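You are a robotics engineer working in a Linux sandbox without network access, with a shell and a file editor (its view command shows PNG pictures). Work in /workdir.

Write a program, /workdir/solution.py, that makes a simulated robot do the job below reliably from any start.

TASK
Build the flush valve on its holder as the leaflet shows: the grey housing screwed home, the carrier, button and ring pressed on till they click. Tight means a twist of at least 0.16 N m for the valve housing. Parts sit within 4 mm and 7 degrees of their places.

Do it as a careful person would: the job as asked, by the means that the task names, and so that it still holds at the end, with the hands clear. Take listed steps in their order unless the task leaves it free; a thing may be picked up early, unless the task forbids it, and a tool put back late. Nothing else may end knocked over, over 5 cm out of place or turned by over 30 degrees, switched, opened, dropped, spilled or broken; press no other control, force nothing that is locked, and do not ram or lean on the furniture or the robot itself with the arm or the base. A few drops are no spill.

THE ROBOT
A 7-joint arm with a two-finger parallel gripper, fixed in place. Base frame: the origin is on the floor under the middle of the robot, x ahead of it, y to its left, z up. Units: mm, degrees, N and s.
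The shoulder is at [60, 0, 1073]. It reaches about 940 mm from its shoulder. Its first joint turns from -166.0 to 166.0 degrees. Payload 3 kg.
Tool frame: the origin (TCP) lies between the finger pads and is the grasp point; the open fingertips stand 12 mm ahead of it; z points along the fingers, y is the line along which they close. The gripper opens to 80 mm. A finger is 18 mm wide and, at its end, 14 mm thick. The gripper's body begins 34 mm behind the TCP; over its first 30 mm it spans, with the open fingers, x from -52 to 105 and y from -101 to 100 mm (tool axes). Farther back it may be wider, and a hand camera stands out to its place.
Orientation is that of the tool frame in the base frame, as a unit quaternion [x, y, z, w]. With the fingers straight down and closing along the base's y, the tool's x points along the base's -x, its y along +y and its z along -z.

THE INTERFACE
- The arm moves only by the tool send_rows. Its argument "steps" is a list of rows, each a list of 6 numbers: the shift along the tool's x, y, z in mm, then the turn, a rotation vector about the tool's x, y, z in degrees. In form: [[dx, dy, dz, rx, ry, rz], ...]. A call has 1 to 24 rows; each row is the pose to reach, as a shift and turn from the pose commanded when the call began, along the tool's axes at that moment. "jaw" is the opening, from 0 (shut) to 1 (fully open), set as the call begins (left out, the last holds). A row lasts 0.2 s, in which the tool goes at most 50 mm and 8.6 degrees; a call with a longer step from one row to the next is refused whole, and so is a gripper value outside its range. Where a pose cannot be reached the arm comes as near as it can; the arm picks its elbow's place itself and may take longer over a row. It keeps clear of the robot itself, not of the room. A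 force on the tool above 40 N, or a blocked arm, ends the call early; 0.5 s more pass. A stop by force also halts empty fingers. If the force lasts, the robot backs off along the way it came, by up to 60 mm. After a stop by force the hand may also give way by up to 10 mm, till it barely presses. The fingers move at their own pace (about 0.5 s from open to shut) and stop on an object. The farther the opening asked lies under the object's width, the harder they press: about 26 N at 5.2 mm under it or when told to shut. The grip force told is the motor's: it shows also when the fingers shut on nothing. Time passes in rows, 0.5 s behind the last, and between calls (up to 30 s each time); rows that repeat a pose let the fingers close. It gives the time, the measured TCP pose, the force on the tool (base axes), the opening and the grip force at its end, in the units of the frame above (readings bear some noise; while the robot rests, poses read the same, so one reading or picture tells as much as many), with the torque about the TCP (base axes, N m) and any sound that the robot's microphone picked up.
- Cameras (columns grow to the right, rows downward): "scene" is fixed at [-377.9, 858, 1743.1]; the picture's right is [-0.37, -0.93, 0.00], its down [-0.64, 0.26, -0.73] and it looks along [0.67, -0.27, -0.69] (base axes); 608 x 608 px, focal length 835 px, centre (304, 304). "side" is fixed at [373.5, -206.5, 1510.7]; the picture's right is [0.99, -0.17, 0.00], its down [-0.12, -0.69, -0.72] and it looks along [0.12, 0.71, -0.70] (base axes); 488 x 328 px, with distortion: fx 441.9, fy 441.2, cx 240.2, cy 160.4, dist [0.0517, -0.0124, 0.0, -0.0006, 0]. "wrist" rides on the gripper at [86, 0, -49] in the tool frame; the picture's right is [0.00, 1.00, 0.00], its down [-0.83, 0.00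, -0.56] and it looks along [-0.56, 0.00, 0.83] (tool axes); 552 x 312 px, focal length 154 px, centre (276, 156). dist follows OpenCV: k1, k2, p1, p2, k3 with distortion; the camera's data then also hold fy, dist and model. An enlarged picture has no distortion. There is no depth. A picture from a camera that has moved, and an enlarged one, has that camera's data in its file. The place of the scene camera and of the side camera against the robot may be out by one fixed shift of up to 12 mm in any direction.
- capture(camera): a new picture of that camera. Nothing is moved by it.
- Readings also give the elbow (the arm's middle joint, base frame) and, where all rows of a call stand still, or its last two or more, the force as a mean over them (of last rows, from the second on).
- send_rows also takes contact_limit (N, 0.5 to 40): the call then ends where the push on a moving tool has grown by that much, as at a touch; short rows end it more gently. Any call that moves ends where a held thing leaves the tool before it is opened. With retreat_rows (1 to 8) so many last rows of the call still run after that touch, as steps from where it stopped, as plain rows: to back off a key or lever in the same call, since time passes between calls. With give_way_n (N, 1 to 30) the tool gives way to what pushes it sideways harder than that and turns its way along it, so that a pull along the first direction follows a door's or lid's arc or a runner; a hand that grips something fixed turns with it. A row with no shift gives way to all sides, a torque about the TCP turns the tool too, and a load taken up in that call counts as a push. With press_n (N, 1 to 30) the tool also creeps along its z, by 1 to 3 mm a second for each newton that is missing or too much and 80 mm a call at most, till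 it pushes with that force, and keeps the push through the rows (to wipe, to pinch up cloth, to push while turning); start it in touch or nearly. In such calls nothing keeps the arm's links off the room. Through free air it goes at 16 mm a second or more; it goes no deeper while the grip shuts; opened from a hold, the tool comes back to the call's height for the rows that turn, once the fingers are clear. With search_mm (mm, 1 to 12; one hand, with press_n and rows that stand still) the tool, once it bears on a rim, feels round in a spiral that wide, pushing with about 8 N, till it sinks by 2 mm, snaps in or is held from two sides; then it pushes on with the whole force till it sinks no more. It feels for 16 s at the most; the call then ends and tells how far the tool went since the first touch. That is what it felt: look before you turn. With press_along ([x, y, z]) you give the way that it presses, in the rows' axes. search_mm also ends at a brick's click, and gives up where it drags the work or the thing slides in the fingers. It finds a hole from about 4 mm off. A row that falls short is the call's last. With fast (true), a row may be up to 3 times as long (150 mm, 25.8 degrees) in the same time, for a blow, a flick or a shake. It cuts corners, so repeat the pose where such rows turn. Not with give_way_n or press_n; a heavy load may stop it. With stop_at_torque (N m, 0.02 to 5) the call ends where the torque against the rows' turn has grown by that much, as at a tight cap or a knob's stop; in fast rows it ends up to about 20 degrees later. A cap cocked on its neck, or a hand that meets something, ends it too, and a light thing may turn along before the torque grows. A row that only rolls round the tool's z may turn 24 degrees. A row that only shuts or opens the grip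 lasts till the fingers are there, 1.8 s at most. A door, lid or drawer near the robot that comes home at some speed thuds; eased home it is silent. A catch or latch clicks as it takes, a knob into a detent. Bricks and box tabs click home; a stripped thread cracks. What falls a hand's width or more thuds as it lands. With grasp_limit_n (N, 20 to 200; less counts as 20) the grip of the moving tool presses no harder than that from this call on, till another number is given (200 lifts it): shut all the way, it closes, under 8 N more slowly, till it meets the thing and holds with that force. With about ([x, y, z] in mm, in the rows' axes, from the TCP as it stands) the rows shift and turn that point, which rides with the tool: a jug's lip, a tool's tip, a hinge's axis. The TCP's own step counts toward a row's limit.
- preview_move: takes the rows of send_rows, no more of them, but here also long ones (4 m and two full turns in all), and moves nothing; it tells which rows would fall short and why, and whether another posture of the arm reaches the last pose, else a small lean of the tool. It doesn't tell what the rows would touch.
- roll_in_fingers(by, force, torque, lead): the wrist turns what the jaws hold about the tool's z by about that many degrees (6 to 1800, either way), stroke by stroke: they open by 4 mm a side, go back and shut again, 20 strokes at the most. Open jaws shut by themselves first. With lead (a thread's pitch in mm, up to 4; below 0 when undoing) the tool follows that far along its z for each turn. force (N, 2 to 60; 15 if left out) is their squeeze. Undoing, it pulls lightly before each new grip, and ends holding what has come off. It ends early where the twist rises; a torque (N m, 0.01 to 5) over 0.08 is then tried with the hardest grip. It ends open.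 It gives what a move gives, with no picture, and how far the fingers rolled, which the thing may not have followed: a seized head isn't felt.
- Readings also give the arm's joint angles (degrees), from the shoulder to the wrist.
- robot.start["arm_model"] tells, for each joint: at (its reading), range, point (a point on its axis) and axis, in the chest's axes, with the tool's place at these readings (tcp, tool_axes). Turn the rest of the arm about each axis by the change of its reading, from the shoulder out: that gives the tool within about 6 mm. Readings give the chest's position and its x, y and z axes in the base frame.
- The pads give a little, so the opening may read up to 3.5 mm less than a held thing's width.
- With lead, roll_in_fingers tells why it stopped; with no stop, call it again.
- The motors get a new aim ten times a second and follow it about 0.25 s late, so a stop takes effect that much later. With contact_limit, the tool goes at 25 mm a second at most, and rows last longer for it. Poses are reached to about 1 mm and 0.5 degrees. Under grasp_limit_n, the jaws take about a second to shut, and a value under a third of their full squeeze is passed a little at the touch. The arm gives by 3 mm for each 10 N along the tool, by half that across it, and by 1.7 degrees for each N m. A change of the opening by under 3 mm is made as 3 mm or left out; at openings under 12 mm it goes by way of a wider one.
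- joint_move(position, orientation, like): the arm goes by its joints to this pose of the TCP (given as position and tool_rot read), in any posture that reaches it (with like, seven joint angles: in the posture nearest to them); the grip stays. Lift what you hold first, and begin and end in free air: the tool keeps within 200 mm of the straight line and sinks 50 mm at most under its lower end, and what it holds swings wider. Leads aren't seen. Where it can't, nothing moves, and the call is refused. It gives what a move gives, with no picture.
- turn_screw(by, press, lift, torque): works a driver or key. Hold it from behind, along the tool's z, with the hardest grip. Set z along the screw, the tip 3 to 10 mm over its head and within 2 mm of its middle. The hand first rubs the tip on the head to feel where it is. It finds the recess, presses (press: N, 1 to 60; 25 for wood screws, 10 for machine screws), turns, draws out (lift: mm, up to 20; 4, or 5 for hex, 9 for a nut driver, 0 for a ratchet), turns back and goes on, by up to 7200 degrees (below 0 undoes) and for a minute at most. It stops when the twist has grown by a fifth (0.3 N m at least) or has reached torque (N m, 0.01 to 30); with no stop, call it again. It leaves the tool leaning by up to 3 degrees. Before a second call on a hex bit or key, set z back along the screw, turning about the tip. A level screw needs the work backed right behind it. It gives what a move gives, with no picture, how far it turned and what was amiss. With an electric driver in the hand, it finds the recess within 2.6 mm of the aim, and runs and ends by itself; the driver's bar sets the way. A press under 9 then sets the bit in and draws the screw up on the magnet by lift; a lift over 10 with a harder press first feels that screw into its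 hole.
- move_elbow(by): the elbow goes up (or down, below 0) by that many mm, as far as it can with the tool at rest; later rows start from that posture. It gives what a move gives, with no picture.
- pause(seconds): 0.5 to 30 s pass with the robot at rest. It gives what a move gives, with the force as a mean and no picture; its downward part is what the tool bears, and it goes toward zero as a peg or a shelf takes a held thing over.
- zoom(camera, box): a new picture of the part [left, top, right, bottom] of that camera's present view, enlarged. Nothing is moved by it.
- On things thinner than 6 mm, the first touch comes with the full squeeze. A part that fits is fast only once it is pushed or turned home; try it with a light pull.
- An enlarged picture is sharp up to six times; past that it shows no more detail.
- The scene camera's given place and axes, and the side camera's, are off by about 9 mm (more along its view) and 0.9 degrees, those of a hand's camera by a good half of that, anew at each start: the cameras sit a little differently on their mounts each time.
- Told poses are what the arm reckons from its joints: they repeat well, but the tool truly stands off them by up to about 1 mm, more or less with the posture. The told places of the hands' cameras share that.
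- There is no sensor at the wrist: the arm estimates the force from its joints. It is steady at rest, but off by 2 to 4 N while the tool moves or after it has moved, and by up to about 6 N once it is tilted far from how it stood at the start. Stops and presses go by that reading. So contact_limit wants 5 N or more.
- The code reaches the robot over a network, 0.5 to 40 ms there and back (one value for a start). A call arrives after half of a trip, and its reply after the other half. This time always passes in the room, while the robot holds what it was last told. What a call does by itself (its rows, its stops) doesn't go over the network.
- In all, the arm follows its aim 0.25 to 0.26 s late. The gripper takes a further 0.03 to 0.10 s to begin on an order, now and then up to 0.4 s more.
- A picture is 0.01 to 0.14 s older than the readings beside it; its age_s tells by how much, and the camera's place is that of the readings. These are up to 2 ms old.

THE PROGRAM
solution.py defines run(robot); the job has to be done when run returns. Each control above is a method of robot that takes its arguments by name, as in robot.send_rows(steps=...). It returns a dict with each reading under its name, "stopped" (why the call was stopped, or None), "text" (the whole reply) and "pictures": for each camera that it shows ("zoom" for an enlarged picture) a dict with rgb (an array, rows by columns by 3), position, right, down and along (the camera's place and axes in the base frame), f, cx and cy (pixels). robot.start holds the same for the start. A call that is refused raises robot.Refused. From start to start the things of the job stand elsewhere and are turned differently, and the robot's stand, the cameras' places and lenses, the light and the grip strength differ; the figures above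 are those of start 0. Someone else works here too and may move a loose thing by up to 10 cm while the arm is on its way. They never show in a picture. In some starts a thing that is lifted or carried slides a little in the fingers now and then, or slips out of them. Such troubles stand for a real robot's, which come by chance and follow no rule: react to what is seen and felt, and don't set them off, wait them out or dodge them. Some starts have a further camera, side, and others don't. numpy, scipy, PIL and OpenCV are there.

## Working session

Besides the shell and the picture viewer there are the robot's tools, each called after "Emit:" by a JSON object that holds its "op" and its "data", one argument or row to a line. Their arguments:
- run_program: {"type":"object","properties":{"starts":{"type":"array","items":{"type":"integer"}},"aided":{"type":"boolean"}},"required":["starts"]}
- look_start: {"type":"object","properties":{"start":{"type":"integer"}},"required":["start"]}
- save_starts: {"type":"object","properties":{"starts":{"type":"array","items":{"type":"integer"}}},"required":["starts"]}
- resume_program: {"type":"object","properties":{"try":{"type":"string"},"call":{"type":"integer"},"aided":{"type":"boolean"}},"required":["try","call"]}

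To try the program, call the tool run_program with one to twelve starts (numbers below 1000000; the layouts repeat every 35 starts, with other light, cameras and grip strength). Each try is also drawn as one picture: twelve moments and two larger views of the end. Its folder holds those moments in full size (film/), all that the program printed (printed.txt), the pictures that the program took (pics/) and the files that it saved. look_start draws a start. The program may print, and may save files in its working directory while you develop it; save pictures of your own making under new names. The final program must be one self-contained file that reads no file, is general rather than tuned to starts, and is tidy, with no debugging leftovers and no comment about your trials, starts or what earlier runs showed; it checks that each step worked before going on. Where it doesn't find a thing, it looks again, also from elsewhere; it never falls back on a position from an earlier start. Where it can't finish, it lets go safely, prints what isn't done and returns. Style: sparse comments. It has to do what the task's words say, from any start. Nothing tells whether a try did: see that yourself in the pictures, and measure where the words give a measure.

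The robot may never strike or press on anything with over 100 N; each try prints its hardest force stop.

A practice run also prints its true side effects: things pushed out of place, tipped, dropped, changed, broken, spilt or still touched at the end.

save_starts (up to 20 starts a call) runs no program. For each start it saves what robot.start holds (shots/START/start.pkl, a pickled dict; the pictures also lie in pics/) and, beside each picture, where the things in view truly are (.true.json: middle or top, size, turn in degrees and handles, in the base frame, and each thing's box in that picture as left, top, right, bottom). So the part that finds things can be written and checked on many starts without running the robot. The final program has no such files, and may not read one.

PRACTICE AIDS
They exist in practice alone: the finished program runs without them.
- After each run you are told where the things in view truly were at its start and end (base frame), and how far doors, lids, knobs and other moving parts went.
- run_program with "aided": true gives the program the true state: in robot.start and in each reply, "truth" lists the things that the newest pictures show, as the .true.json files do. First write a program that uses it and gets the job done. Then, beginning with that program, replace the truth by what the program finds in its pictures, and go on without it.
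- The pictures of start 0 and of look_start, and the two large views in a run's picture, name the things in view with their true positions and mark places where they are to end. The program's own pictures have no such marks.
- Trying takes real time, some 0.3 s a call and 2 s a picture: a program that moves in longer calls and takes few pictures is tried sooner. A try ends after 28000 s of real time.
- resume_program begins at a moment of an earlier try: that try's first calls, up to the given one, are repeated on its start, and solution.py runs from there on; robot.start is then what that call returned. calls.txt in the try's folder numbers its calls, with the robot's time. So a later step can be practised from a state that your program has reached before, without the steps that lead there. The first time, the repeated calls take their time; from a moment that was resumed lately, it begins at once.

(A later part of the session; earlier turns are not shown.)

```bash
cd /workdir && cat src/g_job.py
```

```text
# ---------------------------------------------------------------- the job

class Step(NamedTuple):
    tip: float      # the fingertips' height over the part's foot, in the grip
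    width: float    # the part's width there
    onto: str       # the built part that it is aimed at
    entry: float    # its foot's height over the base's foot where it meets the stack
    home: float     # and where it ends
    bite: float     # how far it has to be on before it may be let go
    push: float     # N, in the grip
    face: float     # the height of the face that fingertips can press on
    spread: float   # their opening for that


STEPS = {'seal': Step(1.5, 46, 'base', 70, 24, 5, 27, 8, 15),
         'pipe': Step(120, 26, 'seal', 70, 32, 15, 20, 150, 0),
         'blue': Step(30, 47, 'pipe', 182, 36, 20, 12, 40, 31),
         'housing': Step(64, 58, 'pipe', 182, 12, 161, 14, 100, 36),
         'green': Step(15, 42, 'pipe', 182, 112, 15, 12, 26, 31),
         'carrier': Step(24.5, 10, 'pipe', 182, 166, 6, 27, 23, 18),
         'button': Step(3, 23, 'carrier', 199.6, 189, 4, 27, 17.4, 0),
         'ring': Step(3, 50, 'carrier', 206.4, 189, 5, 27, 13, 29)}
CLICKING = ('carrier', 'button', 'ring')
FINGERTIP = 12.0
GIVE = 0.3          # mm per N along the tool


def opening_for(body):
    return min(80, (STEPS[body.name].width if body.axis[2] > 0.75 else 2 * body.shape.radius) + 24)


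def lean_left(body, axes):
    """How far a low part would still lean if it were taken so and set down again."""
    x, _, z = body.axis @ axes
    tilt = (np.degrees(np.arctan2(x, -z)) + 110) % 360 - 110
    return max(tilt - 42, -20 - tilt, 0)


def standing_grips(body, outward):
    """Grips round a part whose axis is about plumb: (cost, TCP, axes, whether it can go on the stack so)."""
    step, upright = STEPS[body.name], body.axis[2] > 0
    if body.name == 'housing':
        for yaw in range(0, 360, 15):
            yield 0, body.at(76 if upright else 24), hand(yaw, 90 if upright else 60), upright
        return
    standing = body if upright else body.flipped
    tip = step.tip if upright else body.shape.height - 7
    for yaw, tilt in product(outward + np.arange(0, 360, 15), (0, 12, -12, -18, 24, -24, 33, -33, 40, 50, 60)):
        axes = swing(UP, standing.axis) @ hand(yaw, tilt)
        pad = vec(-np.clip(tilt / 5, -9, 9), 0, FINGERTIP)
        tcp = standing.at(tip + (9 - abs(pad[0])) * np.sin(np.radians(abs(tilt)))) - axes @ pad
        yield abs(tilt) / 4 * upright, tcp, axes, upright and tilt == 0
        if tilt == 40:
            yield 20, tcp - step.width / 10 * heading(yaw), axes, False


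def lying_grips(body):
    """Grips round a part that lies on its side."""
    palm, tall = [part[4:] for part in hand_boxes(80)], body.name in LYING
    shares = {0.76: 0, 0.66: 2, 0.87: 3, 0.09: 6, 0.5: 9, 0.3: 9} if tall else {0.61 if body.name == 'carrier' else 0.5: 0}
    tilts = range(-45, 46, 15) if tall else range(-36, 64, 6)
    for way, tilt, roll, share, back in product((1, -1), tilts, range(-14, 15, 7), shares, (0, 5) if tall else (0, 4, 8)):
        axes = turn(body.axis * roll) @ hand(bearing(way * body.axis), tilt)
        tcp = body.at(share * body.shape.height) - back * axes[:, 2]
        if box_gap((body.skin - tcp) @ axes, palm) > 3:
            direct = body.name == 'housing' and way == 1 and share > 0.6 and angle(body.axis, axes[:, 0]) < 9
            yield shares[share] + (abs(tilt) / 4 + 5 * (way < 0)) * tall + abs(roll) / 3 + back / 2, tcp, axes, direct


def grasps(body, outward, table):
    """Options (cost, [hover, grip], the part with the end up that is to be up, whether it can go on the stack so)."""
    options, standing = [], abs(body.axis[2]) > 0.75
    for part in (body, body.flipped) if body.name in EITHER_WAY_UP else (body,):
        if body.name in EITHER_WAY_UP and part.axis[2] < -0.75:
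            continue
        for cost, tcp, axes, direct in standing_grips(part, outward) if standing else lying_grips(part):
            lowest = tcp[2] + FINGERTIP * axes[2, 2] - np.abs(axes[2, :2]) @ (9, opening_for(part) / 2 + 14)
            if lowest > table + 0.6:
                cost += 25 * (not direct) + lean_left(part, axes) * (body.name not in LYING)
                hover = tcp - (45 if standing and body.name != 'housing' else 65) * axes[:, 2]
                options.append((cost, [(hover, axes), (tcp, axes)], part, direct))
    return options


def along_with(pose, old, new):
    """The pose that stands to the new body as this one does to the old."""
    rot = swing(old.axis, new.axis)
    return new.middle + rot @ (pose[0] - old.middle), rot @ pose[1]


def carrying(load, foot, yaw, axis=UP):
    """The hand's pose, heading about yaw, that gives the load that foot and axis."""
    axes = swing(hand(yaw) @ load.axis, axis) @ hand(yaw)
    return foot - axes @ load.foot, axes


def resting(load, spot, yaw, lean, drop):
    """The hand's pose that has the load over the spot, leaning so far toward yaw, drop above the table."""
    body = Body(load.name, spot, leaning(yaw, lean))
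    foot = spot - flat(body.middle - spot) + (spot[2] + drop - body.skin[:, 2].min()) * UP
    return carrying(load, foot, yaw, body.axis)


def releases(load):
    """Ways (cost, lean, drop) to let go of the load over the table, best first: the hand cannot lie flat on it."""
    middles, halves = (part[4:] for part in hand_boxes(80))
    ways, lying = [], LYING.get(load.name)
    for lean in (0, lying, -lying)[load.name == 'housing':] if lying else range(-120, 121, 5):
        tcp, axes = resting(load, np.zeros(3), 0, lean, 0)
        lowest = min((middles @ axes[2] - halves @ np.abs(axes[2])).min() - 5.2,
                     *[-back * axes[2, 2] - radius - 12 for back, radius in WRIST])
        drop = max(-tcp[2] - lowest, 0)
        if axes[2, 2] < 0.1 and angle(hand(0) @ load.axis, leaning(0, lean)) < 100 and not (lying and drop):
            ways.append((abs(lean) / 10 + max(abs(lean) - 25, 0) / 2 + drop / 3, lean, drop))
    return sorted(ways)


class Job:
    def __init__(self, robot):
        self.arm = Arm(robot)
        self.room, self.lookout = self.arm.room, Lookout(self.arm)
        self.done, self.cleared = [], []
        self.clicks = 0

    def build(self):
        self.lookout.explore()
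        for name in ORDER[2:]:
            self.persist(self.bring_out, name)
        for name in ORDER:
            self.persist(self.add, name)
            self.done.append(name)

    def persist(self, action, name):
        """Does something with a part; after a mishap gets clear, finds what is missing and tries again."""
        for attempt in range(9):
            try:
                if attempt:
                    self.back_off()
                load = self.arm.load
                if load is not None and (load.name != name or action != self.add or attempt % 2 == 0):
                    self.set_down()
                if self.arm.load is None and self.lookout.missing():
                    self.seek(name)
                return action(name)
            except Mishap as mishap:
                print(f'{LABELS[name]}: {mishap}')
        raise Mishap(f'the {LABELS[name]} could not be fitted')

    def add(self, name):
        if name not in self.room.built:
            if self.arm.load is None:
                self.fetch(name)
            self.put_on(name)
        if name == 'housing':
            self.screw()
        else:
            self.seat(name)

    def level(self, height, over=None):
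        """The point at that height over the base's foot, on the stack's axis or over a given point."""
        base = self.room.built['base'].foot
        return flat(base if over is None else over) + (base[2] + height) * UP

    def stack_top(self):
        return max(body.top[2] for body in self.room.built.values())

    # -------- taking a part

    def seek(self, name):
        """Finds what is missing: on the stack if it was lost there, else on the table."""
        lookout, where = self.lookout, self.arm.tcp
        if name in lookout.missing() and np.linalg.norm(flat(where - self.level(0))) < 60 and self.inspect(name) is None:
            lookout.locate(name, flat(self.level(0)) + self.stack_top() * UP)
        lookout.search_table(where)
        if name in lookout.missing() and self.inspect(name) is None:
            raise Mishap('it is nowhere to be seen')

    def grasps(self, name):
        if name not in self.room.loose:
            raise Mishap(f'the {LABELS[name]} is missing')
        body = self.room.loose[name]
        return grasps(body, self.lookout.toward(body.middle), self.room.table)

    def opening(self, name):
        body = self.room.loose[name]
        return opening_for(body.flipped if name in EITHER_WAY_UP and body.axis[2] < 0 else body)

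    def best_grasp(self, name, cloud):
        return self.room.choose(self.grasps(name), hand_boxes(self.opening(name)), cloud, self.arm.q)

    def bring_out(self, name):
        """While the holder is bare, moves the part if the stack would later be in the way of taking it."""
        earlier = ORDER[:ORDER.index(name)]
        stack = np.vstack([Body(other, self.level(STEPS[other].home)).skin for other in earlier])
        swollen = [stack + 12 * way for way in (UP, *map(heading, (0, 90, 180, 270)))]
        later = self.best_grasp(name, np.vstack([self.room.cloud(*ORDER), *swollen]))
        if later is None or not later[0][3] and self.best_grasp(name, self.room.cloud(name)):
            self.clear_way(name)
            self.grasp(name)
            self.set_down()

    def clear_way(self, name):
        """Moves the loose parts that leave no way to take this one."""
        room = self.room
        while self.best_grasp(name, room.cloud(name)) is None:
            free = self.best_grasp(name, room.cloud(*room.loose))
            if free is None or len(self.cleared) > 12:
                raise Mishap('it is out of reach')
            tcp, axes = map(np.array, zip(*free[0][1]))
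            q, boxes = room.chain.solve(tcp, axes, free[1])[0], hand_boxes(self.opening(name))
            other = min(set(room.loose) - {name}, key=lambda n: room.gaps(q, boxes, room.loose[n].skin).min())
            self.cleared.append(other)
            self.grasp(other)
            self.set_down()

    def fetch(self, name):
        """Takes the part, setting it down in a better place first if it cannot be taken the right way."""
        for _ in range(5):
            self.clear_way(name)
            if self.grasp(name):
                return
            self.set_down()
        raise Mishap('no good grip was found')

    def sight(self, body, reach):
        """The loose part as a close look shows it."""
        self.arm.rest()
        view, others = self.arm.close_up(body, reach), self.room.bodies(body.name)
        seen, share = slide([view], search(view, body, reach, others)[0], others)
        if share < 0.5:
            del self.room.loose[body.name]
            raise Mishap('it is not where it was')
        self.room.loose[body.name] = seen
        return seen

    def grasp(self, name):
        """Takes the part off the table; tells whether it can go on the stack in that grip."""
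        arm = self.arm
        _, (hover, grip), body, direct = arm.go(self.grasps(name), self.opening(name), without=[name])
        self.lookout.check_around()
        seen = self.sight(body, 12)
        arm.move(*along_with(hover, body, seen))
        arm.move(*along_with(grip, body, seen), step=4, contact_limit=12)
        seen = self.sight(seen, 4)
        arm.settle(*along_with(grip, body, seen))
        opening = arm.width
        arm.shut(seen)
        del self.room.loose[name]
        if not -6 < arm.width - STEPS[name].width < 3 and direct or not 3 < arm.width < opening - 5:
            arm.jaws(opening)
            raise Mishap('the fingers did not close on it rightly')
        arm.move(arm.tcp + 40 * UP, step=8)
        self.check_load()
        return direct

    def check_load(self):
        """Measures how the part sits in the fingers.

        Its distance shows poorly in one picture, so within that doubt it is taken to have slid downward."""
        arm = self.arm
        arm.rest()
        view, held, y = arm.close_up(arm.held, 10), arm.held, arm.axes[:, 1]
        pivot = np.clip((arm.tcp - held.foot) @ held.axis, 3, (STEPS[held.name].tip + held.shape.height) / 2)
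        held = held.shifted(y * ((arm.tcp - held.at(pivot)) @ y))
        ray = unit(held.middle - view.eye)
        side = np.cross(y, ray)
        slope, doubt = ray[2] * side[2] / (side[2] ** 2 + 0.03), 45 / held.shape.extent
        leans = np.arange(0, 24, 60 / held.shape.extent)
        for stray, needed in ((1.4, 0.8), (9.1, 0.6)):
            guesses = [(search(view, held.turned(turn(y * lean) @ held.axis, pivot), (9.8, stray),
                               plane=(side + slope * ray, ray)), lean) for lean in np.r_[leans, -leans[1:]]]
            seen = max(guesses, key=lambda guess: guess[0][1] - 0.004 * abs(guess[1]))[0][0]
            seen, share = fit([view], seen, shift=(3, 1, 3), lean=2, axes=arm.axes, pivot=pivot)
            if share > needed:
                shift = seen.at(pivot) - held.at(pivot)
                seen = seen.shifted(ray * np.clip(slope * (shift @ side) - shift @ ray, -doubt, doubt))
                arm.load = seen.seen_from(view.tcp, view.axes)
                return
        raise Mishap('it cannot be made out in the fingers')

    def free_spots(self):
        """Places on the table within easy reach, clear of things, of the ways to them and of the stack's far side."""
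        room, base = self.room, self.level(0)
        way = np.arange(0, 260, 20)[:, None]
        lanes = [base + way * heading(self.lookout.toward(base))]
        lanes += [body.middle - way * heading(self.lookout.toward(body.middle)) for body in room.loose.values()]
        spots = self.lookout.places(15, 60)
        space, lane, stack = (cKDTree(points[:, :2]).query(spots[:, :2])[0]
                              for points in (room.cloud(), np.vstack(lanes), lanes[0]))
        radius = np.linalg.norm((spots - room.chain.shoulder)[:, :2], axis=1)
        merit = (np.minimum(space, 120) + np.minimum(lane, 110) / 2 + np.minimum(stack, 190) / 2
                 + np.minimum(inset(self.lookout.outline, spots), 170) / 2 - np.abs(radius - 580) / 5)
        return spots[peaks(np.where(space > 55, merit, -999), spots, 60, 6)]

    def set_down(self):
        """Puts the load on a free place: the housing lying, the others as nearly upright as the grip allows."""
        arm, load = self.arm, self.arm.load
        options = [(cost + 2 * rank, [resting(load, spot, yaw, lean, drop + h) for h in (40, 0.2)], (spot, yaw, lean, drop))
                   for (rank, spot), yaw, (cost, lean, drop)
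                   in product(enumerate(self.free_spots()), range(0, 360, 20), releases(load)[:9:2])]
        spot, yaw, lean, drop = arm.go(options)[2]
        try:
            self.check_load()
        except Mishap:
            if arm.load is None:
                raise
        arm.settle(*resting(arm.load, spot, yaw, lean, drop + 8))
        self.lower(arm.tcp[2] - (8 if drop else 18), 5, step=1.0)
        body = arm.held
        arm.jaws(min(arm.width + 26, 80))
        arm.move(arm.tcp + (50 * UP if drop else -50 * arm.axes[:, 2]), step=10)
        if drop < 2 and abs(lean) in (0, LYING.get(load.name)):
            body = body.turned(leaning(yaw, lean), body.shape.height / 2)
            self.room.loose[load.name] = body.shifted((spot[2] - body.skin[:, 2].min()) * UP)
        self.lookout.search_table(spot)

    # -------- putting it on

    def lower(self, lowest, limit, step=1.5, quick_to=None):
        """Creeps down to a height, or till the push reaches the limit or there is a click; then takes the push off.

        Gives the height reached and the push there."""
        arm = self.arm
        arm.rest()
        free, clicks = arm.force[2], arm.clicks
        if quick_to is not None and quick_to < arm.tcp[2]:
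            arm.follow(line(arm.tcp, arm.axes, flat(arm.tcp) + quick_to * UP, arm.axes, 2), contact_limit=9)
        for _ in range(int(max(arm.tcp[2] - lowest, 0) / step) + 12):
            if arm.tcp[2] < lowest + step / 2 or arm.nudge(-step * UP):
                break
            if arm.force[2] - free > limit or arm.clicks > clicks:
                break
        reached, push = arm.tcp[2], arm.force[2] - free
        if push > 4:
            arm.nudge(UP * push * GIVE * (0.5 + 0.5 * abs(arm.axes[2, 2])))
        return reached, push

    def aim(self, name):
        """Where the top of a built part is, as seen from here."""
        arm, body = self.arm, self.room.built[name]
        others = self.room.bodies(name) + [arm.held] * (arm.load is not None)
        view = arm.close_up(body, 6, low=max(body.shape.height - 30, 0) * (name == 'pipe'))
        seen, share = slide([view], search(view, body, 4, others)[0], others)
        if share < 0.5:
            raise Mishap(f'the {LABELS[name]} cannot be made out on the holder')
        return seen.top

    def put_on(self, name):
        arm, step = self.arm, STEPS[name]
        over = self.room.built[step.onto].top
        end = step.home
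        if name in ('blue', 'green'):
            end = max(end, step.entry - 31 - (arm.tcp - arm.held.foot) @ arm.held.axis)
        options = [(0, [carrying(arm.load, self.level(h, over), yaw) for h in (step.entry + 40, end)], yaw)
                   for yaw in range(0, 360, 15)]
        yaw = arm.go(options, without=self.room.built)[2]
        self.check_load()
        arm.settle(*carrying(arm.load, self.level(step.entry + 40, over), yaw))
        over = (over + self.level(0)) / 2 if name == 'housing' else self.aim(step.onto)
        arm.settle(*carrying(arm.load, self.level(step.entry + 4, over), yaw))
        above = arm.tcp[2] - arm.held.foot[2]
        if name in ('blue', 'green'):
            end = max(step.home, step.entry - 31 - above)
        floor = self.level(end)[2] + above
        self.clicks = arm.clicks
        reached, _ = self.lower(floor - (0 if end > step.home else 6), step.push,
                                quick_to=None if step.push > 20 else floor + 7)
        if reached - floor > step.entry - end - step.bite:
            raise Mishap('it does not go on')
        self.room.built[name] = Body(name, self.level(step.home, over))
        arm.jaws(min(step.width + 24, 80))
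        self.withdraw()

    def withdraw(self):
        """Takes the open hand, or the held part, off the stack."""
        arm = self.arm
        if arm.load is None and arm.axes[2, 2] > -0.7:
            arm.move(arm.tcp - 70 * arm.axes[:, 2], step=10)
        else:
            lowest = arm.tcp[2] - FINGERTIP if arm.load is None else arm.held.foot[2]
            arm.move(arm.tcp + max(self.stack_top() + 33 - lowest, 0) * UP, step=8)

    def back_off(self):
        """Gets the hand clear of what it was working on."""
        arm = self.arm
        arm.rest()
        if arm.load is None and arm.width < 60 and arm.squeeze > 5:
            arm.jaws(min(arm.width + 20, 80))
        if np.linalg.norm(flat(arm.tcp - self.level(0))) < 40:
            self.withdraw()
        elif arm.tcp[2] < self.room.table + 200:
            arm.move(arm.tcp + 40 * (UP if arm.load else -arm.axes[:, 2]), step=8)

    # -------- seating it

    def inspect(self, name):
        """Looks for the part on the stack; gives how far it is over its place there, or None."""
        arm, room, step = self.arm, self.room, STEPS[name]
        over = room.built[step.onto].top if step.home > 100 else self.level(0)
        home = Body(name, self.level(step.home, over))
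        others = room.bodies(name)
        tcp = flat(over) + (max(self.stack_top(), home.top[2]) + 45) * UP
        if np.linalg.norm(arm.tcp - tcp) > 12 or arm.axes[2, 2] > -0.98:
            arm.go([(0, [(tcp, hand(yaw))]) for yaw in range(0, 360, 15)], 80)
        arm.rest()
        room.built.pop(name, None)
        for rise, lean in ((0, 0), (step.entry - step.home, 0), (step.entry - step.home, 12)):
            view = arm.close_up(home, 6, high=home.shape.height + rise + 6)
            guesses = [search(view, home.shifted(h * UP).turned(leaning(yaw, lean), 4), 2.5, others)
                       for h in np.arange(0, rise + 1, 3) for yaw in range(0, 360, 45 if lean else 360)]
            seen = max(guesses, key=lambda pair: pair[1])[0]
            seen, share = fit([view], seen, others, shift=(1, 1, 3), lean=1 + lean / 2)
            if share > 0.55:
                room.built[name] = Body(name, self.level(step.home, over if lean else seen.top))
                return seen.foot[2] - home.foot[2]
        return None

    def seat(self, name):
        """Sees that the part is down in its place, pressing it there if it is a push fit or has stuck."""
        arm, step = self.arm, STEPS[name]
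        for attempt in range(3):
            high = self.inspect(name)
            if high is None:
                raise Mishap('it is not on the holder')
            if high < 3 and name != 'seal' and (name not in CLICKING or arm.clicks > self.clicks):
                return
            high = self.press(name, high, 29 + 2 * attempt)
            if high < 2.5 and (name not in CLICKING or arm.clicks > self.clicks or attempt == 2):
                return
        raise Mishap('it does not go home')

    def press(self, name, high, force):
        """Presses the part down with the fingertips; gives how far over its place it then is."""
        arm, step = self.arm, STEPS[name]
        home = self.room.built[name].at(step.face) + FINGERTIP * UP
        lowest = max(home[2] - 4, self.stack_top() - 31)
        if abs(arm.width - step.spread) > 1:
            arm.jaws(step.spread)
        arm.settle(flat(home) + arm.tcp[2] * UP, hand(bearing(arm.axes[:, 0])))
        reached, _ = self.lower(lowest, force, quick_to=max(home[2] + high + 5, lowest))
        self.withdraw()
        return reached - home[2]

    def screw(self):
        """Turns the housing home, stroke by stroke, from the side."""
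        arm, room = self.arm, self.room
        centre = self.level(STEPS['housing'].home + 78)
        options = [((70 - span) / 4, [(centre - 70 * heading(yaw), hand(yaw, 90))]
                    + [(centre, hand(yaw - k * span / 2, 90)) for k in range(3)], (yaw, yaw - span))
                   for yaw in range(0, 360, 10) for span in (70, 50, 30)]
        first, last = arm.go(options, 80, without=room.built)[2]
        arm.move(centre, hand(first, 90), step=8, contact_limit=12)

        def stroke(to, sink=0.0, **options):
            now = to + (bearing(arm.axes[:, 2]) - to + 180) % 360 - 180
            n = int(abs(to - now) / (4 if sink else 7)) + 1
            arm.follow([(centre - sink * UP * k / n, hand(now + (to - now) * k / n, 90)) for k in range(1, n + 1)], **options)
            return abs((bearing(arm.axes[:, 2]) - now + 180) % 360 - 180)

        heights, firm = [self.housing_height()], 0
        for _ in range(int(1500 / (first - last))):
            arm.settle(centre, hand(first, 90))
            arm.jaws(0, grasp_limit_n=22)
            arm.rest()
            if abs(arm.width - STEPS['housing'].width) > 5:
                break
            turned = stroke(last, 1.0, stop_at_torque=0.6)
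            firm = firm + 1 if arm.stopped and (turned < 30 or not firm) else 0
            arm.jaws(80, grasp_limit_n=200)
            stroke(first)
            heights.append(self.housing_height())
            strokes = int(250 / (first - last)) + 1
            still = len(heights) > strokes and heights[-strokes - 1] - heights[-1] < 0.4
            if heights[-1] < 2.2 and (firm >= 2 or still):
                self.withdraw()
                return
            if firm >= 4:
                break
        arm.jaws(80, grasp_limit_n=200)
        raise Mishap('it does not screw home')

    def housing_height(self):
        """How far the housing stands over its place, seen from the side."""
        home, others = Body('housing', self.level(STEPS['housing'].home)), self.room.bodies('housing')
        self.arm.rest()
        view = self.arm.close_up(home, 6, low=50, high=116)
        seen = max((search(view, home.shifted(h * UP), 1.5, others) for h in range(0, 14)), key=lambda pair: pair[1])[0]
        seen, share = fit([view], seen, others, shift=(0.3, 0.3, 3))
        if share < 0.5:
            raise Mishap('it cannot be made out on the holder')
        return seen.foot[2] - home.foot[2]

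    def leave(self):
        """Puts down what is held and takes the hand well clear."""
        try:
            self.back_off()
            if self.arm.load is not None:
                self.set_down()
            tcp = self.lookout.out_at(self.lookout.toward(self.arm.tcp), 430) + 380 * UP
            self.arm.go([(0, [(tcp, hand(yaw))]) for yaw in range(0, 360, 30)], 80)
        except Mishap as mishap:
            print(f'while leaving: {mishap}')


def run(robot):
    job = Job(robot)
    try:
        job.build()
    except (Mishap, robot.Refused) as trouble:
        print(f'{trouble}. Not done: ' + ', '.join(LABELS[name] for name in ORDER if name not in job.done))
    else:
        print('The flush valve is built.')
    job.leave()
```

```bash
cd /workdir && cat src/a_base.py src/b_vision.py src/c_parts.py
```

```text
"""Builds the flush valve on its holder, guided by the wrist camera."""
from itertools import islice, product
from typing import NamedTuple

import cv2
import numpy as np
from scipy.optimize import least_squares
from scipy.spatial import cKDTree
from scipy.spatial.transform import Rotation

UP = np.array([0.0, 0.0, 1.0])


def vec(*xs):
    return np.array(xs, float)


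def unit(v):
    return v / np.linalg.norm(v, axis=-1, keepdims=True)


def flat(v):
    return vec(v[0], v[1], 0.0)


def turn(rotvec_deg):
    return Rotation.from_rotvec(rotvec_deg, degrees=True).as_matrix()


def heading(deg):
    return vec(np.cos(np.radians(deg)), np.sin(np.radians(deg)), 0.0)


def leaning(yaw, tilt):
    """The direction that leans from straight up toward yaw."""
    return np.sin(np.radians(tilt)) * heading(yaw) + np.cos(np.radians(tilt)) * UP


def bearing(v):
    return float(np.degrees(np.arctan2(v[1], v[0])))


def angle(a, b):
    return float(np.degrees(np.arccos(np.clip(unit(a) @ unit(b), -1, 1))))


def swing(a, b):
    """The shortest turn that takes direction a to direction b."""
    return turn(unit(np.cross(a, b) + 1e-9) * angle(a, b))


def across(axis):
    a = unit(np.cross(axis, UP if abs(axis[2]) < 0.7 else vec(0, 1, 0)))
    return a, np.cross(axis, a)


def hand(yaw, tilt=0.0):
    """Tool axes with the camera toward yaw; with tilt the fingers point that way and the camera rises."""
    s, c = np.sin(np.radians(tilt)), np.cos(np.radians(tilt))
    z, x = s * heading(yaw) - c * UP, c * heading(yaw) + s * UP
    return np.column_stack([x, np.cross(z, x), z])


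# ---------------------------------------------------------------- shapes

def hoops(pairs, spacing):
    """Points round the z axis on circles given as (radius, height)."""
    points = []
    for radius, height in pairs:
        phi = np.linspace(0, 2 * np.pi, max(4, int(2 * np.pi * radius / spacing)), endpoint=False)
        points.append(np.column_stack([radius * np.cos(phi), radius * np.sin(phi), np.full(len(phi), height)]))
    return np.vstack(points)


class Shape:
    """A turned part: its section in (radius, height), the rims and walls that show as edges, its paint,
    and the further rims that show from the side or from below."""

    def __init__(self, section, rims, walls, colour, paint, under=()):
        section = np.array(section, float)
        self.radius, self.height = section.max(axis=0)
        self.extent = np.hypot(self.radius, self.height / 2)
        self.rims, self.walls, self.colour, self.under = rims, walls, colour, under
        self.paint = hoops(paint, 12)
        sides = zip(section, np.roll(section, -1, 0))
        self.skin = hoops(np.vstack([np.linspace(a, b, int(np.linalg.norm(b - a) / 12) + 1, endpoint=False)
                                     for a, b in sides]), 10)
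        grid = np.zeros((int(self.height * 10) + 20, int(self.radius * 10) + 20), np.uint8)
        cv2.fillPoly(grid, [np.round(section * 10 + (0, 10)).astype(np.int32)], 1)
        self.solid = cv2.erode(grid, np.ones((5, 5), np.uint8)) > 0


class Body:
    """A shape with the place of its foot and the direction of its axis."""

    def __init__(self, name, foot, axis=UP):
        self.name, self.shape = name, SHAPES[name]
        self.foot, self.axis = np.array(foot, float), unit(np.array(axis, float))

    def at(self, height):
        return self.foot + height * self.axis

    @property
    def middle(self):
        return self.at(self.shape.height / 2)

    @property
    def top(self):
        return self.at(self.shape.height)

    @property
    def skin(self):
        return self.placed(self.shape.skin)

    @property
    def flipped(self):
        return Body(self.name, self.top, -self.axis)

    def placed(self, points):
        return self.foot + points @ np.array([*across(self.axis), self.axis])

    def shifted(self, by):
        return Body(self.name, self.foot + by, self.axis)

    def turned(self, axis, pivot):
        """The body with that axis, turned about its point at the height pivot."""
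        return Body(self.name, self.at(pivot) - pivot * axis, axis)

    def moved(self, origin, axes):
        return Body(self.name, origin + axes @ self.foot, axes @ self.axis)

    def seen_from(self, origin, axes):
        return Body(self.name, axes.T @ (self.foot - origin), axes.T @ self.axis)

    def circle(self, radius, height, n):
        a, b = across(self.axis)
        phi = np.linspace(0, 2 * np.pi, n, endpoint=False)[:, None]
        out = np.cos(phi) * a + np.sin(phi) * b
        return self.at(height) + radius * out, np.cross(self.axis, out)

    def edges(self, eye):
        """Points on the rims and on the walls' outlines, with the edges' directions."""
        points, ways = [], []
        for radius, height in [*self.shape.rims, *(self.shape.under if (eye - self.top) @ self.axis < 0 else ())]:
            p, w = self.circle(radius, height, int(np.clip(4 * radius, 24, 72)))
            points.append(p)
            ways.append(w)
        d = eye - self.foot
        d -= (d @ self.axis) * self.axis
        for radius, low, high in self.shape.walls:
            c = radius / max(np.linalg.norm(d), 1e-6)
            if c < 0.8:
                heights = np.linspace(low, high, int(np.clip((high - low) / 2, 3, 24)))[:, None]
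                for side in (-1, 1):
                    out = c * unit(d) + side * np.sqrt(1 - c * c) * np.cross(self.axis, unit(d))
                    points.append(self.foot + heights * self.axis + radius * out)
                    ways.append(np.tile(self.axis, (len(heights), 1)))
        return np.vstack(points), np.vstack(ways)

    def contains(self, points):
        d = points - self.foot
        height = d @ self.axis
        radius = np.sqrt(np.maximum((d * d).sum(-1) - height ** 2, 0))
        rows, cols = self.shape.solid.shape
        return self.shape.solid[np.clip(height * 10 + 10.5, 0, rows - 1).astype(int),
                                np.clip(radius * 10 + 0.5, 0, cols - 1).astype(int)]

    def hides(self, points, eye):
        rays = unit(eye - points)
        span = self.shape.extent
        ahead = ((self.middle - points) * rays).sum(1)
        near = np.linalg.norm(points + ahead[:, None] * rays - self.middle, axis=1) < span
        hidden = np.zeros(len(points), bool)
        if near.any():
            t = np.maximum(ahead[near, None] + np.arange(-span, span, 0.7), 0.3)
            hidden[near] = self.contains(points[near, None] + t[..., None] * rays[near, None]).any(1)
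        return hidden


# ---------------------------------------------------------------- pictures

EYE = vec(86, 0, -49)
EYE_AXES = np.column_stack([vec(0, 1, 0), unit(vec(-0.8268, 0, -0.5625)), unit(vec(-0.5625, 0, 0.8268))])


def lookup(image, uv):
    shape = uv.shape[:-1]
    uv = uv.reshape(-1, 2).astype(np.float32)
    uv = np.vstack([uv, np.zeros((-len(uv) % 512, 2), np.float32)]).reshape(-1, 512, 2)
    out = cv2.remap(image, uv, None, cv2.INTER_LINEAR, borderMode=cv2.BORDER_REPLICATE)
    return out.reshape(-1, *image.shape[2:])[:int(np.prod(shape))].reshape(*shape, *image.shape[2:])


def edge_tensor(image):
    gx, gy = (cv2.Sobel(image, -1, i, 1 - i) / 8 for i in (1, 0))
    return np.dstack([(gx * gx).sum(2), (gx * gy).sum(2), (gy * gy).sum(2)])


class View:
    """A picture of the wrist camera. mount holds the camera's shift and turn on the hand, shared by all views."""

    def __init__(self, picture, tcp, axes, width, mount):
        self.rgb = picture['rgb']
        self.f, self.centre = picture['f'], vec(picture['cx'], picture['cy']) - 0.5
        self.tcp, self.axes, self.width, self.mount = tcp, axes, width, mount
        self.size = vec(self.rgb.shape[1], self.rgb.shape[0])
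        self.log = cv2.GaussianBlur(np.log(self.rgb.astype(np.float32) + 12), (0, 0), 0.8)

    @property
    def eye(self):
        return self.tcp + self.axes @ (EYE + self.mount[:3])

    def coarse(self, by):
        """The same view, smaller by that factor."""
        rgb = cv2.resize(self.rgb, None, fx=1 / by, fy=1 / by, interpolation=cv2.INTER_AREA)
        cx, cy = (self.centre + 0.5) / by
        return View({'rgb': rgb, 'f': self.f / by, 'cx': cx, 'cy': cy}, self.tcp, self.axes, self.width, self.mount)

    def project(self, points, mount=None):
        mount = self.mount if mount is None else mount
        d = ((points - self.tcp) @ self.axes - EYE - mount[:3]) @ (EYE_AXES @ turn(mount[3:]))
        return self.centre + self.f * d[..., :2] / np.maximum(d[..., 2:], 1.0)

    def on_plane(self, uv, height):
        d = np.concatenate([(uv - self.centre) / self.f, np.ones_like(uv[..., :1])], -1)
        d = d @ (self.axes @ EYE_AXES @ turn(self.mount[3:])).T
        return self.eye + d * (height - self.eye[2]) / np.minimum(d[..., 2:], -1e-3)

    def behind_hand(self, points):
        eye = EYE + self.mount[:3]
        rays = (points - self.tcp) @ self.axes - eye
        rays = np.where(np.abs(rays) < 1e-6, 1e-6, rays)
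        gap = self.width / 2
        boxes = [((-25, -105, -100), (25, 105, -33))]
        for s in (-1, 1):
            boxes += [((-10.5, s * (gap - 0.5), -10), (10.5, s * (gap + 16), 13.5)),
                      ((-12, s * (gap + 3), -36), (12, s * (gap + 28), -7))]
        hidden = np.zeros(rays.shape[:-1], bool)
        for corners in boxes:
            a, b = (vec(*corners[0]) - eye) / rays, (vec(*corners[1]) - eye) / rays
            enter, leave = np.minimum(a, b).max(-1), np.maximum(a, b).min(-1)
            hidden |= (enter < leave) & (leave > 0) & (enter < 1.0)
        return hidden

    def shows(self, points, bodies=()):
        uv = self.project(points)
        shown = ((uv > 3) & (uv < self.size - 4)).all(-1) & ~self.behind_hand(points)
        for body in bodies:
            shown &= ~body.hides(points, self.eye)
        return shown

    def outline(self, body, others=()):
        """The body's visible edge points, their pixels, normals in the picture and pixels per mm."""
        points, ways = body.edges(self.eye)
        shown = self.shows(points, [body, *others])
        points, ways = points[shown], ways[shown]
        uv = self.project(points)
        along = unit(self.project(points + 0.1 * ways) - uv + 1e-9)
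        depth = (points - self.eye) @ self.axes @ EYE_AXES[:, 2]
        return points, uv, along[:, ::-1] * (1, -1), self.f / np.maximum(depth, 1.0)

    def edge_offsets(self, uv, normals, reach):
        """Distance along each normal to the likeliest edge within reach (pixels), and its strength."""
        steps = np.arange(-np.ceil(reach) - 1, np.ceil(reach) + 1.1, 0.5)
        along = normals[:, ::-1] * (1, -1)
        line = uv[:, None] + steps[None, :, None] * normals[:, None]
        colour = sum(lookup(self.log, line + k * along[:, None]) for k in (-1.5, 0, 1.5)) / 3
        slope = np.linalg.norm(colour[:, 2:] - colour[:, :-2], axis=-1)
        before, here, after, steps = slope[:, :-2], slope[:, 1:-1], slope[:, 2:], steps[2:-2]
        merit = np.where((here >= before) & (here > after), np.sqrt(here), 0) * np.exp(-(steps / reach) ** 2)
        k = (np.arange(len(uv)), merit.argmax(1))
        shift = 0.25 * (after[k] - before[k]) / np.maximum(2 * here[k] - before[k] - after[k], 1e-6)
        return steps[k[1]] + np.clip(shift, -0.25, 0.25), np.where(merit[k] > 0, here[k], 0)

    def edge_merit(self, uv, normals):
        if not hasattr(self, 'tensor'):
            self.tensor = cv2.GaussianBlur(edge_tensor(self.log), (0, 0), 1.2)
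        j = lookup(self.tensor, uv)
        nx, ny = normals[..., 0], normals[..., 1]
        square = j[..., 0] * nx * nx + 2 * j[..., 1] * nx * ny + j[..., 2] * ny * ny
        total = j[..., 0] + j[..., 2]
        return (2 * square - total) / (total + 6e-4)


def search(view, body, reach, others=(), plane=None, step=0.7):
    """Slides the body in a plane, by one reach or one for each way, to where its outline meets most edges.

    Gives the body and that merit."""
    points, uv, normals, scale = view.outline(body, others)
    if len(points) < 12:
        return body, 0.0
    a, b = (vec(1, 0, 0), vec(0, 1, 0)) if plane is None else plane
    pick = np.linspace(0, len(points) - 1, min(len(points), 160)).astype(int)
    u, v = (np.arange(-r, r + 0.01, step) for r in np.broadcast_to(reach, 2))
    shifts = (u[:, None, None] * a + v[None, :, None] * b).reshape(-1, 3)
    merit = view.edge_merit(view.project(points[pick] + shifts[:, None]), normals[pick]).mean(1)
    return Body(body.name, body.foot + shifts[merit.argmax()], body.axis), float(merit.max())


def adjust(sights, place, spread, mount_spread=None, reaches=(2.0, 1.3, 0.8, 0.6)):
    """Least squares on edges. place(x) gives the bodies; sights are (view, index of body, bodies that hide it).

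    Gives x and the share of outline points that lie on an edge."""
    spread = np.array(list(spread) + list(() if mount_spread is None else mount_spread), float)
    n = len(spread) - (0 if mount_spread is None else 6)
    mount = sights[0][0].mount
    x = np.zeros(len(spread))
    x[n:] = mount[:len(spread) - n]
    share = 0.0
    for reach in reaches:
        bodies, data = place(x[:n]), []
        for view, index, others in sights:
            points, uv, normals, scale = view.outline(bodies[index], others)
            if len(points):
                offset, strength = view.edge_offsets(uv, normals, max(1.5, reach * np.median(scale)))
                weight = strength / (strength + 0.04)
                data.append((view, index, points, uv + offset[:, None] * normals, normals, scale, weight))
        if not data:
            return x[:n], 0.0

        def misses(y):
            now, out = place(y[:n]), []
            for view, index, points, found, normals, scale, _ in data:
                old, new = bodies[index], now[index]
                d = points - old.foot
                w = np.cross(old.axis, new.axis)
                uv = view.project(new.foot + d + np.cross(w, d), y[n:] if len(y) > n else None)
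                out.append(((uv - found) * normals).sum(1) / scale)
            return np.concatenate(out)

        weight = np.concatenate([d[6] for d in data])
        grain = np.maximum(0.25, 0.7 / np.concatenate([d[5] for d in data]))
        for _ in range(4):
            miss = misses(x)
            slopes = np.column_stack([(misses(x + 0.01 * e) - miss) / 0.01 for e in np.eye(len(x))])
            w = weight / (1 + (miss / np.maximum(grain, reach / 3)) ** 2) / (2 * grain) ** 2
            x = x - np.linalg.solve(slopes.T @ (w[:, None] * slopes) + np.diag(spread ** -2),
                                    slopes.T @ (w * miss) + x / spread ** 2)
        mount[:len(x) - n] = x[n:]
        share = float(np.mean((np.abs(misses(x)) < 2 * grain) & (weight > 0.33)))
    return x[:n], share


def fit(views, body, others=(), shift=(20, 20, 0.01), lean=0.001, axes=np.eye(3), pivot=0.0, **options):
    """Refines one body; shift (mm along axes) and lean (degrees, about the height pivot) say how free it is."""
    a, b = across(body.axis)

    def place(x):
        return [body.turned(turn(x[3] * a + x[4] * b) @ body.axis, pivot).shifted(axes @ x[:3])]

    x, share = adjust([(view, 0, others) for view in views], place, [*shift, lean, lean], **options)
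    return place(x)[0], share



SHAPES = {
    'base': Shape([(0, 0), (36, 0), (36, 8), (26, 8), (26, 22.5), (24.5, 24), (16, 24), (16, 13), (4.2, 13), (4.2, 64),
                   (1.8, 70), (0, 70)],
                  [(36, 8), (16, 24), (24.5, 24), (1.8, 70)], [(4.2, 20, 63)], 'white', [(31, 8), (21, 24)]),
    'seal': Shape([(4.5, 1.5), (6, 0), (23, 0), (23, 8), (6, 8), (4.5, 6.5)],
                  [(22.9, 0.4), (22.9, 7.6), (4.5, 6.5)], [], 'red', [(10, 8), (19, 8)], [(4.5, 1.5)]),
    'pipe': Shape([(0, 0), (21, 0), (21, 4), (13, 4), (13, 148), (12, 150), (10.8, 150), (10.8, 30), (0, 30)],
                  [(20.9, 3.6), (10.8, 150)], [(13, 10, 145)], 'white',
                  [(16, 4), (19, 4), (11.5, 150)] + [(9, h) for h in range(20, 140, 20)],
                  [(21, 0.2), (13, 149)]),
    'blue': Shape([(13.6, 2), (15.6, 0), (23.5, 0), (23.5, 40), (15.6, 40), (13.6, 38)],
                  [(23.5, 0.5), (23.4, 39.5), (13.6, 38)], [(23.5, 2, 38)], 'blue', [(20, 3), (20, 20), (19, 39)],
                  [(13.6, 2)]),
    'housing': Shape([(26, 0), (29, 0), (29, 100), (14, 100), (14, 95), (26, 95)],
                     [(29, 0), (29, 100)], [(29, 2, 98)], 'grey', [(27, 8), (26, 62), (26, 78), (26, 94)]),
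    'green': Shape([(13.6, 2), (15.6, 0), (21, 0), (21, 26), (15.6, 26), (13.6, 24)],
                   [(21, 0.5), (20.9, 25.5), (13.6, 24)], [(21, 2, 24)], 'green', [(18, 3), (18, 14), (18, 25)],
                   [(13.6, 2)]),
    'carrier': Shape([(13.2, 2), (15, 0), (17, 0), (17, 18), (26, 18), (26, 23), (5, 23), (5, 32), (3.5, 33.6), (0, 33.6),
                      (0, 18), (13.2, 18)],
                     [(26, 18.6), (26, 22.8), (3.5, 33.6)], [], 'dark', [(12, 23), (23, 22)], [(17, 0.2), (13.2, 2)]),
    'button': Shape([(5.2, 1.6), (6.8, 0), (11.5, 0), (11.5, 15), (10, 16.6), (4, 17.4), (0, 17.4), (0, 11), (5.2, 11)],
                    [(4, 17.4), (10, 16.6)], [], 'green', [(1, 17.2), (2.5, 17.2)],
                    [(11.4, 0.1), (6.8, 0), (5.2, 1.6), (11.5, 10)]),
    'ring': Shape([(12, 2), (14, 0), (25, 0), (25, 13), (12.8, 13), (12, 12.2)],
                  [(17.9, 13.1), (20.4, 13.1), (12.8, 13), (24.6, 12.9)], [], 'blue', [(18.9, 13), (19.4, 13)],
                  [(24.6, 0.1), (14, 0), (12, 2)]),
}

LABELS = {'base': 'valve base', 'seal': 'seal', 'pipe': 'overflow pipe', 'blue': 'large float', 'housing': 'housing',
          'green': 'small float', 'carrier': 'carrier', 'button': 'button', 'ring': 'ring'}
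EITHER_WAY_UP = ('seal', 'blue', 'green')
CHROME = ('button', 'ring')
LYING = {'pipe': 93, 'housing': 90}
```

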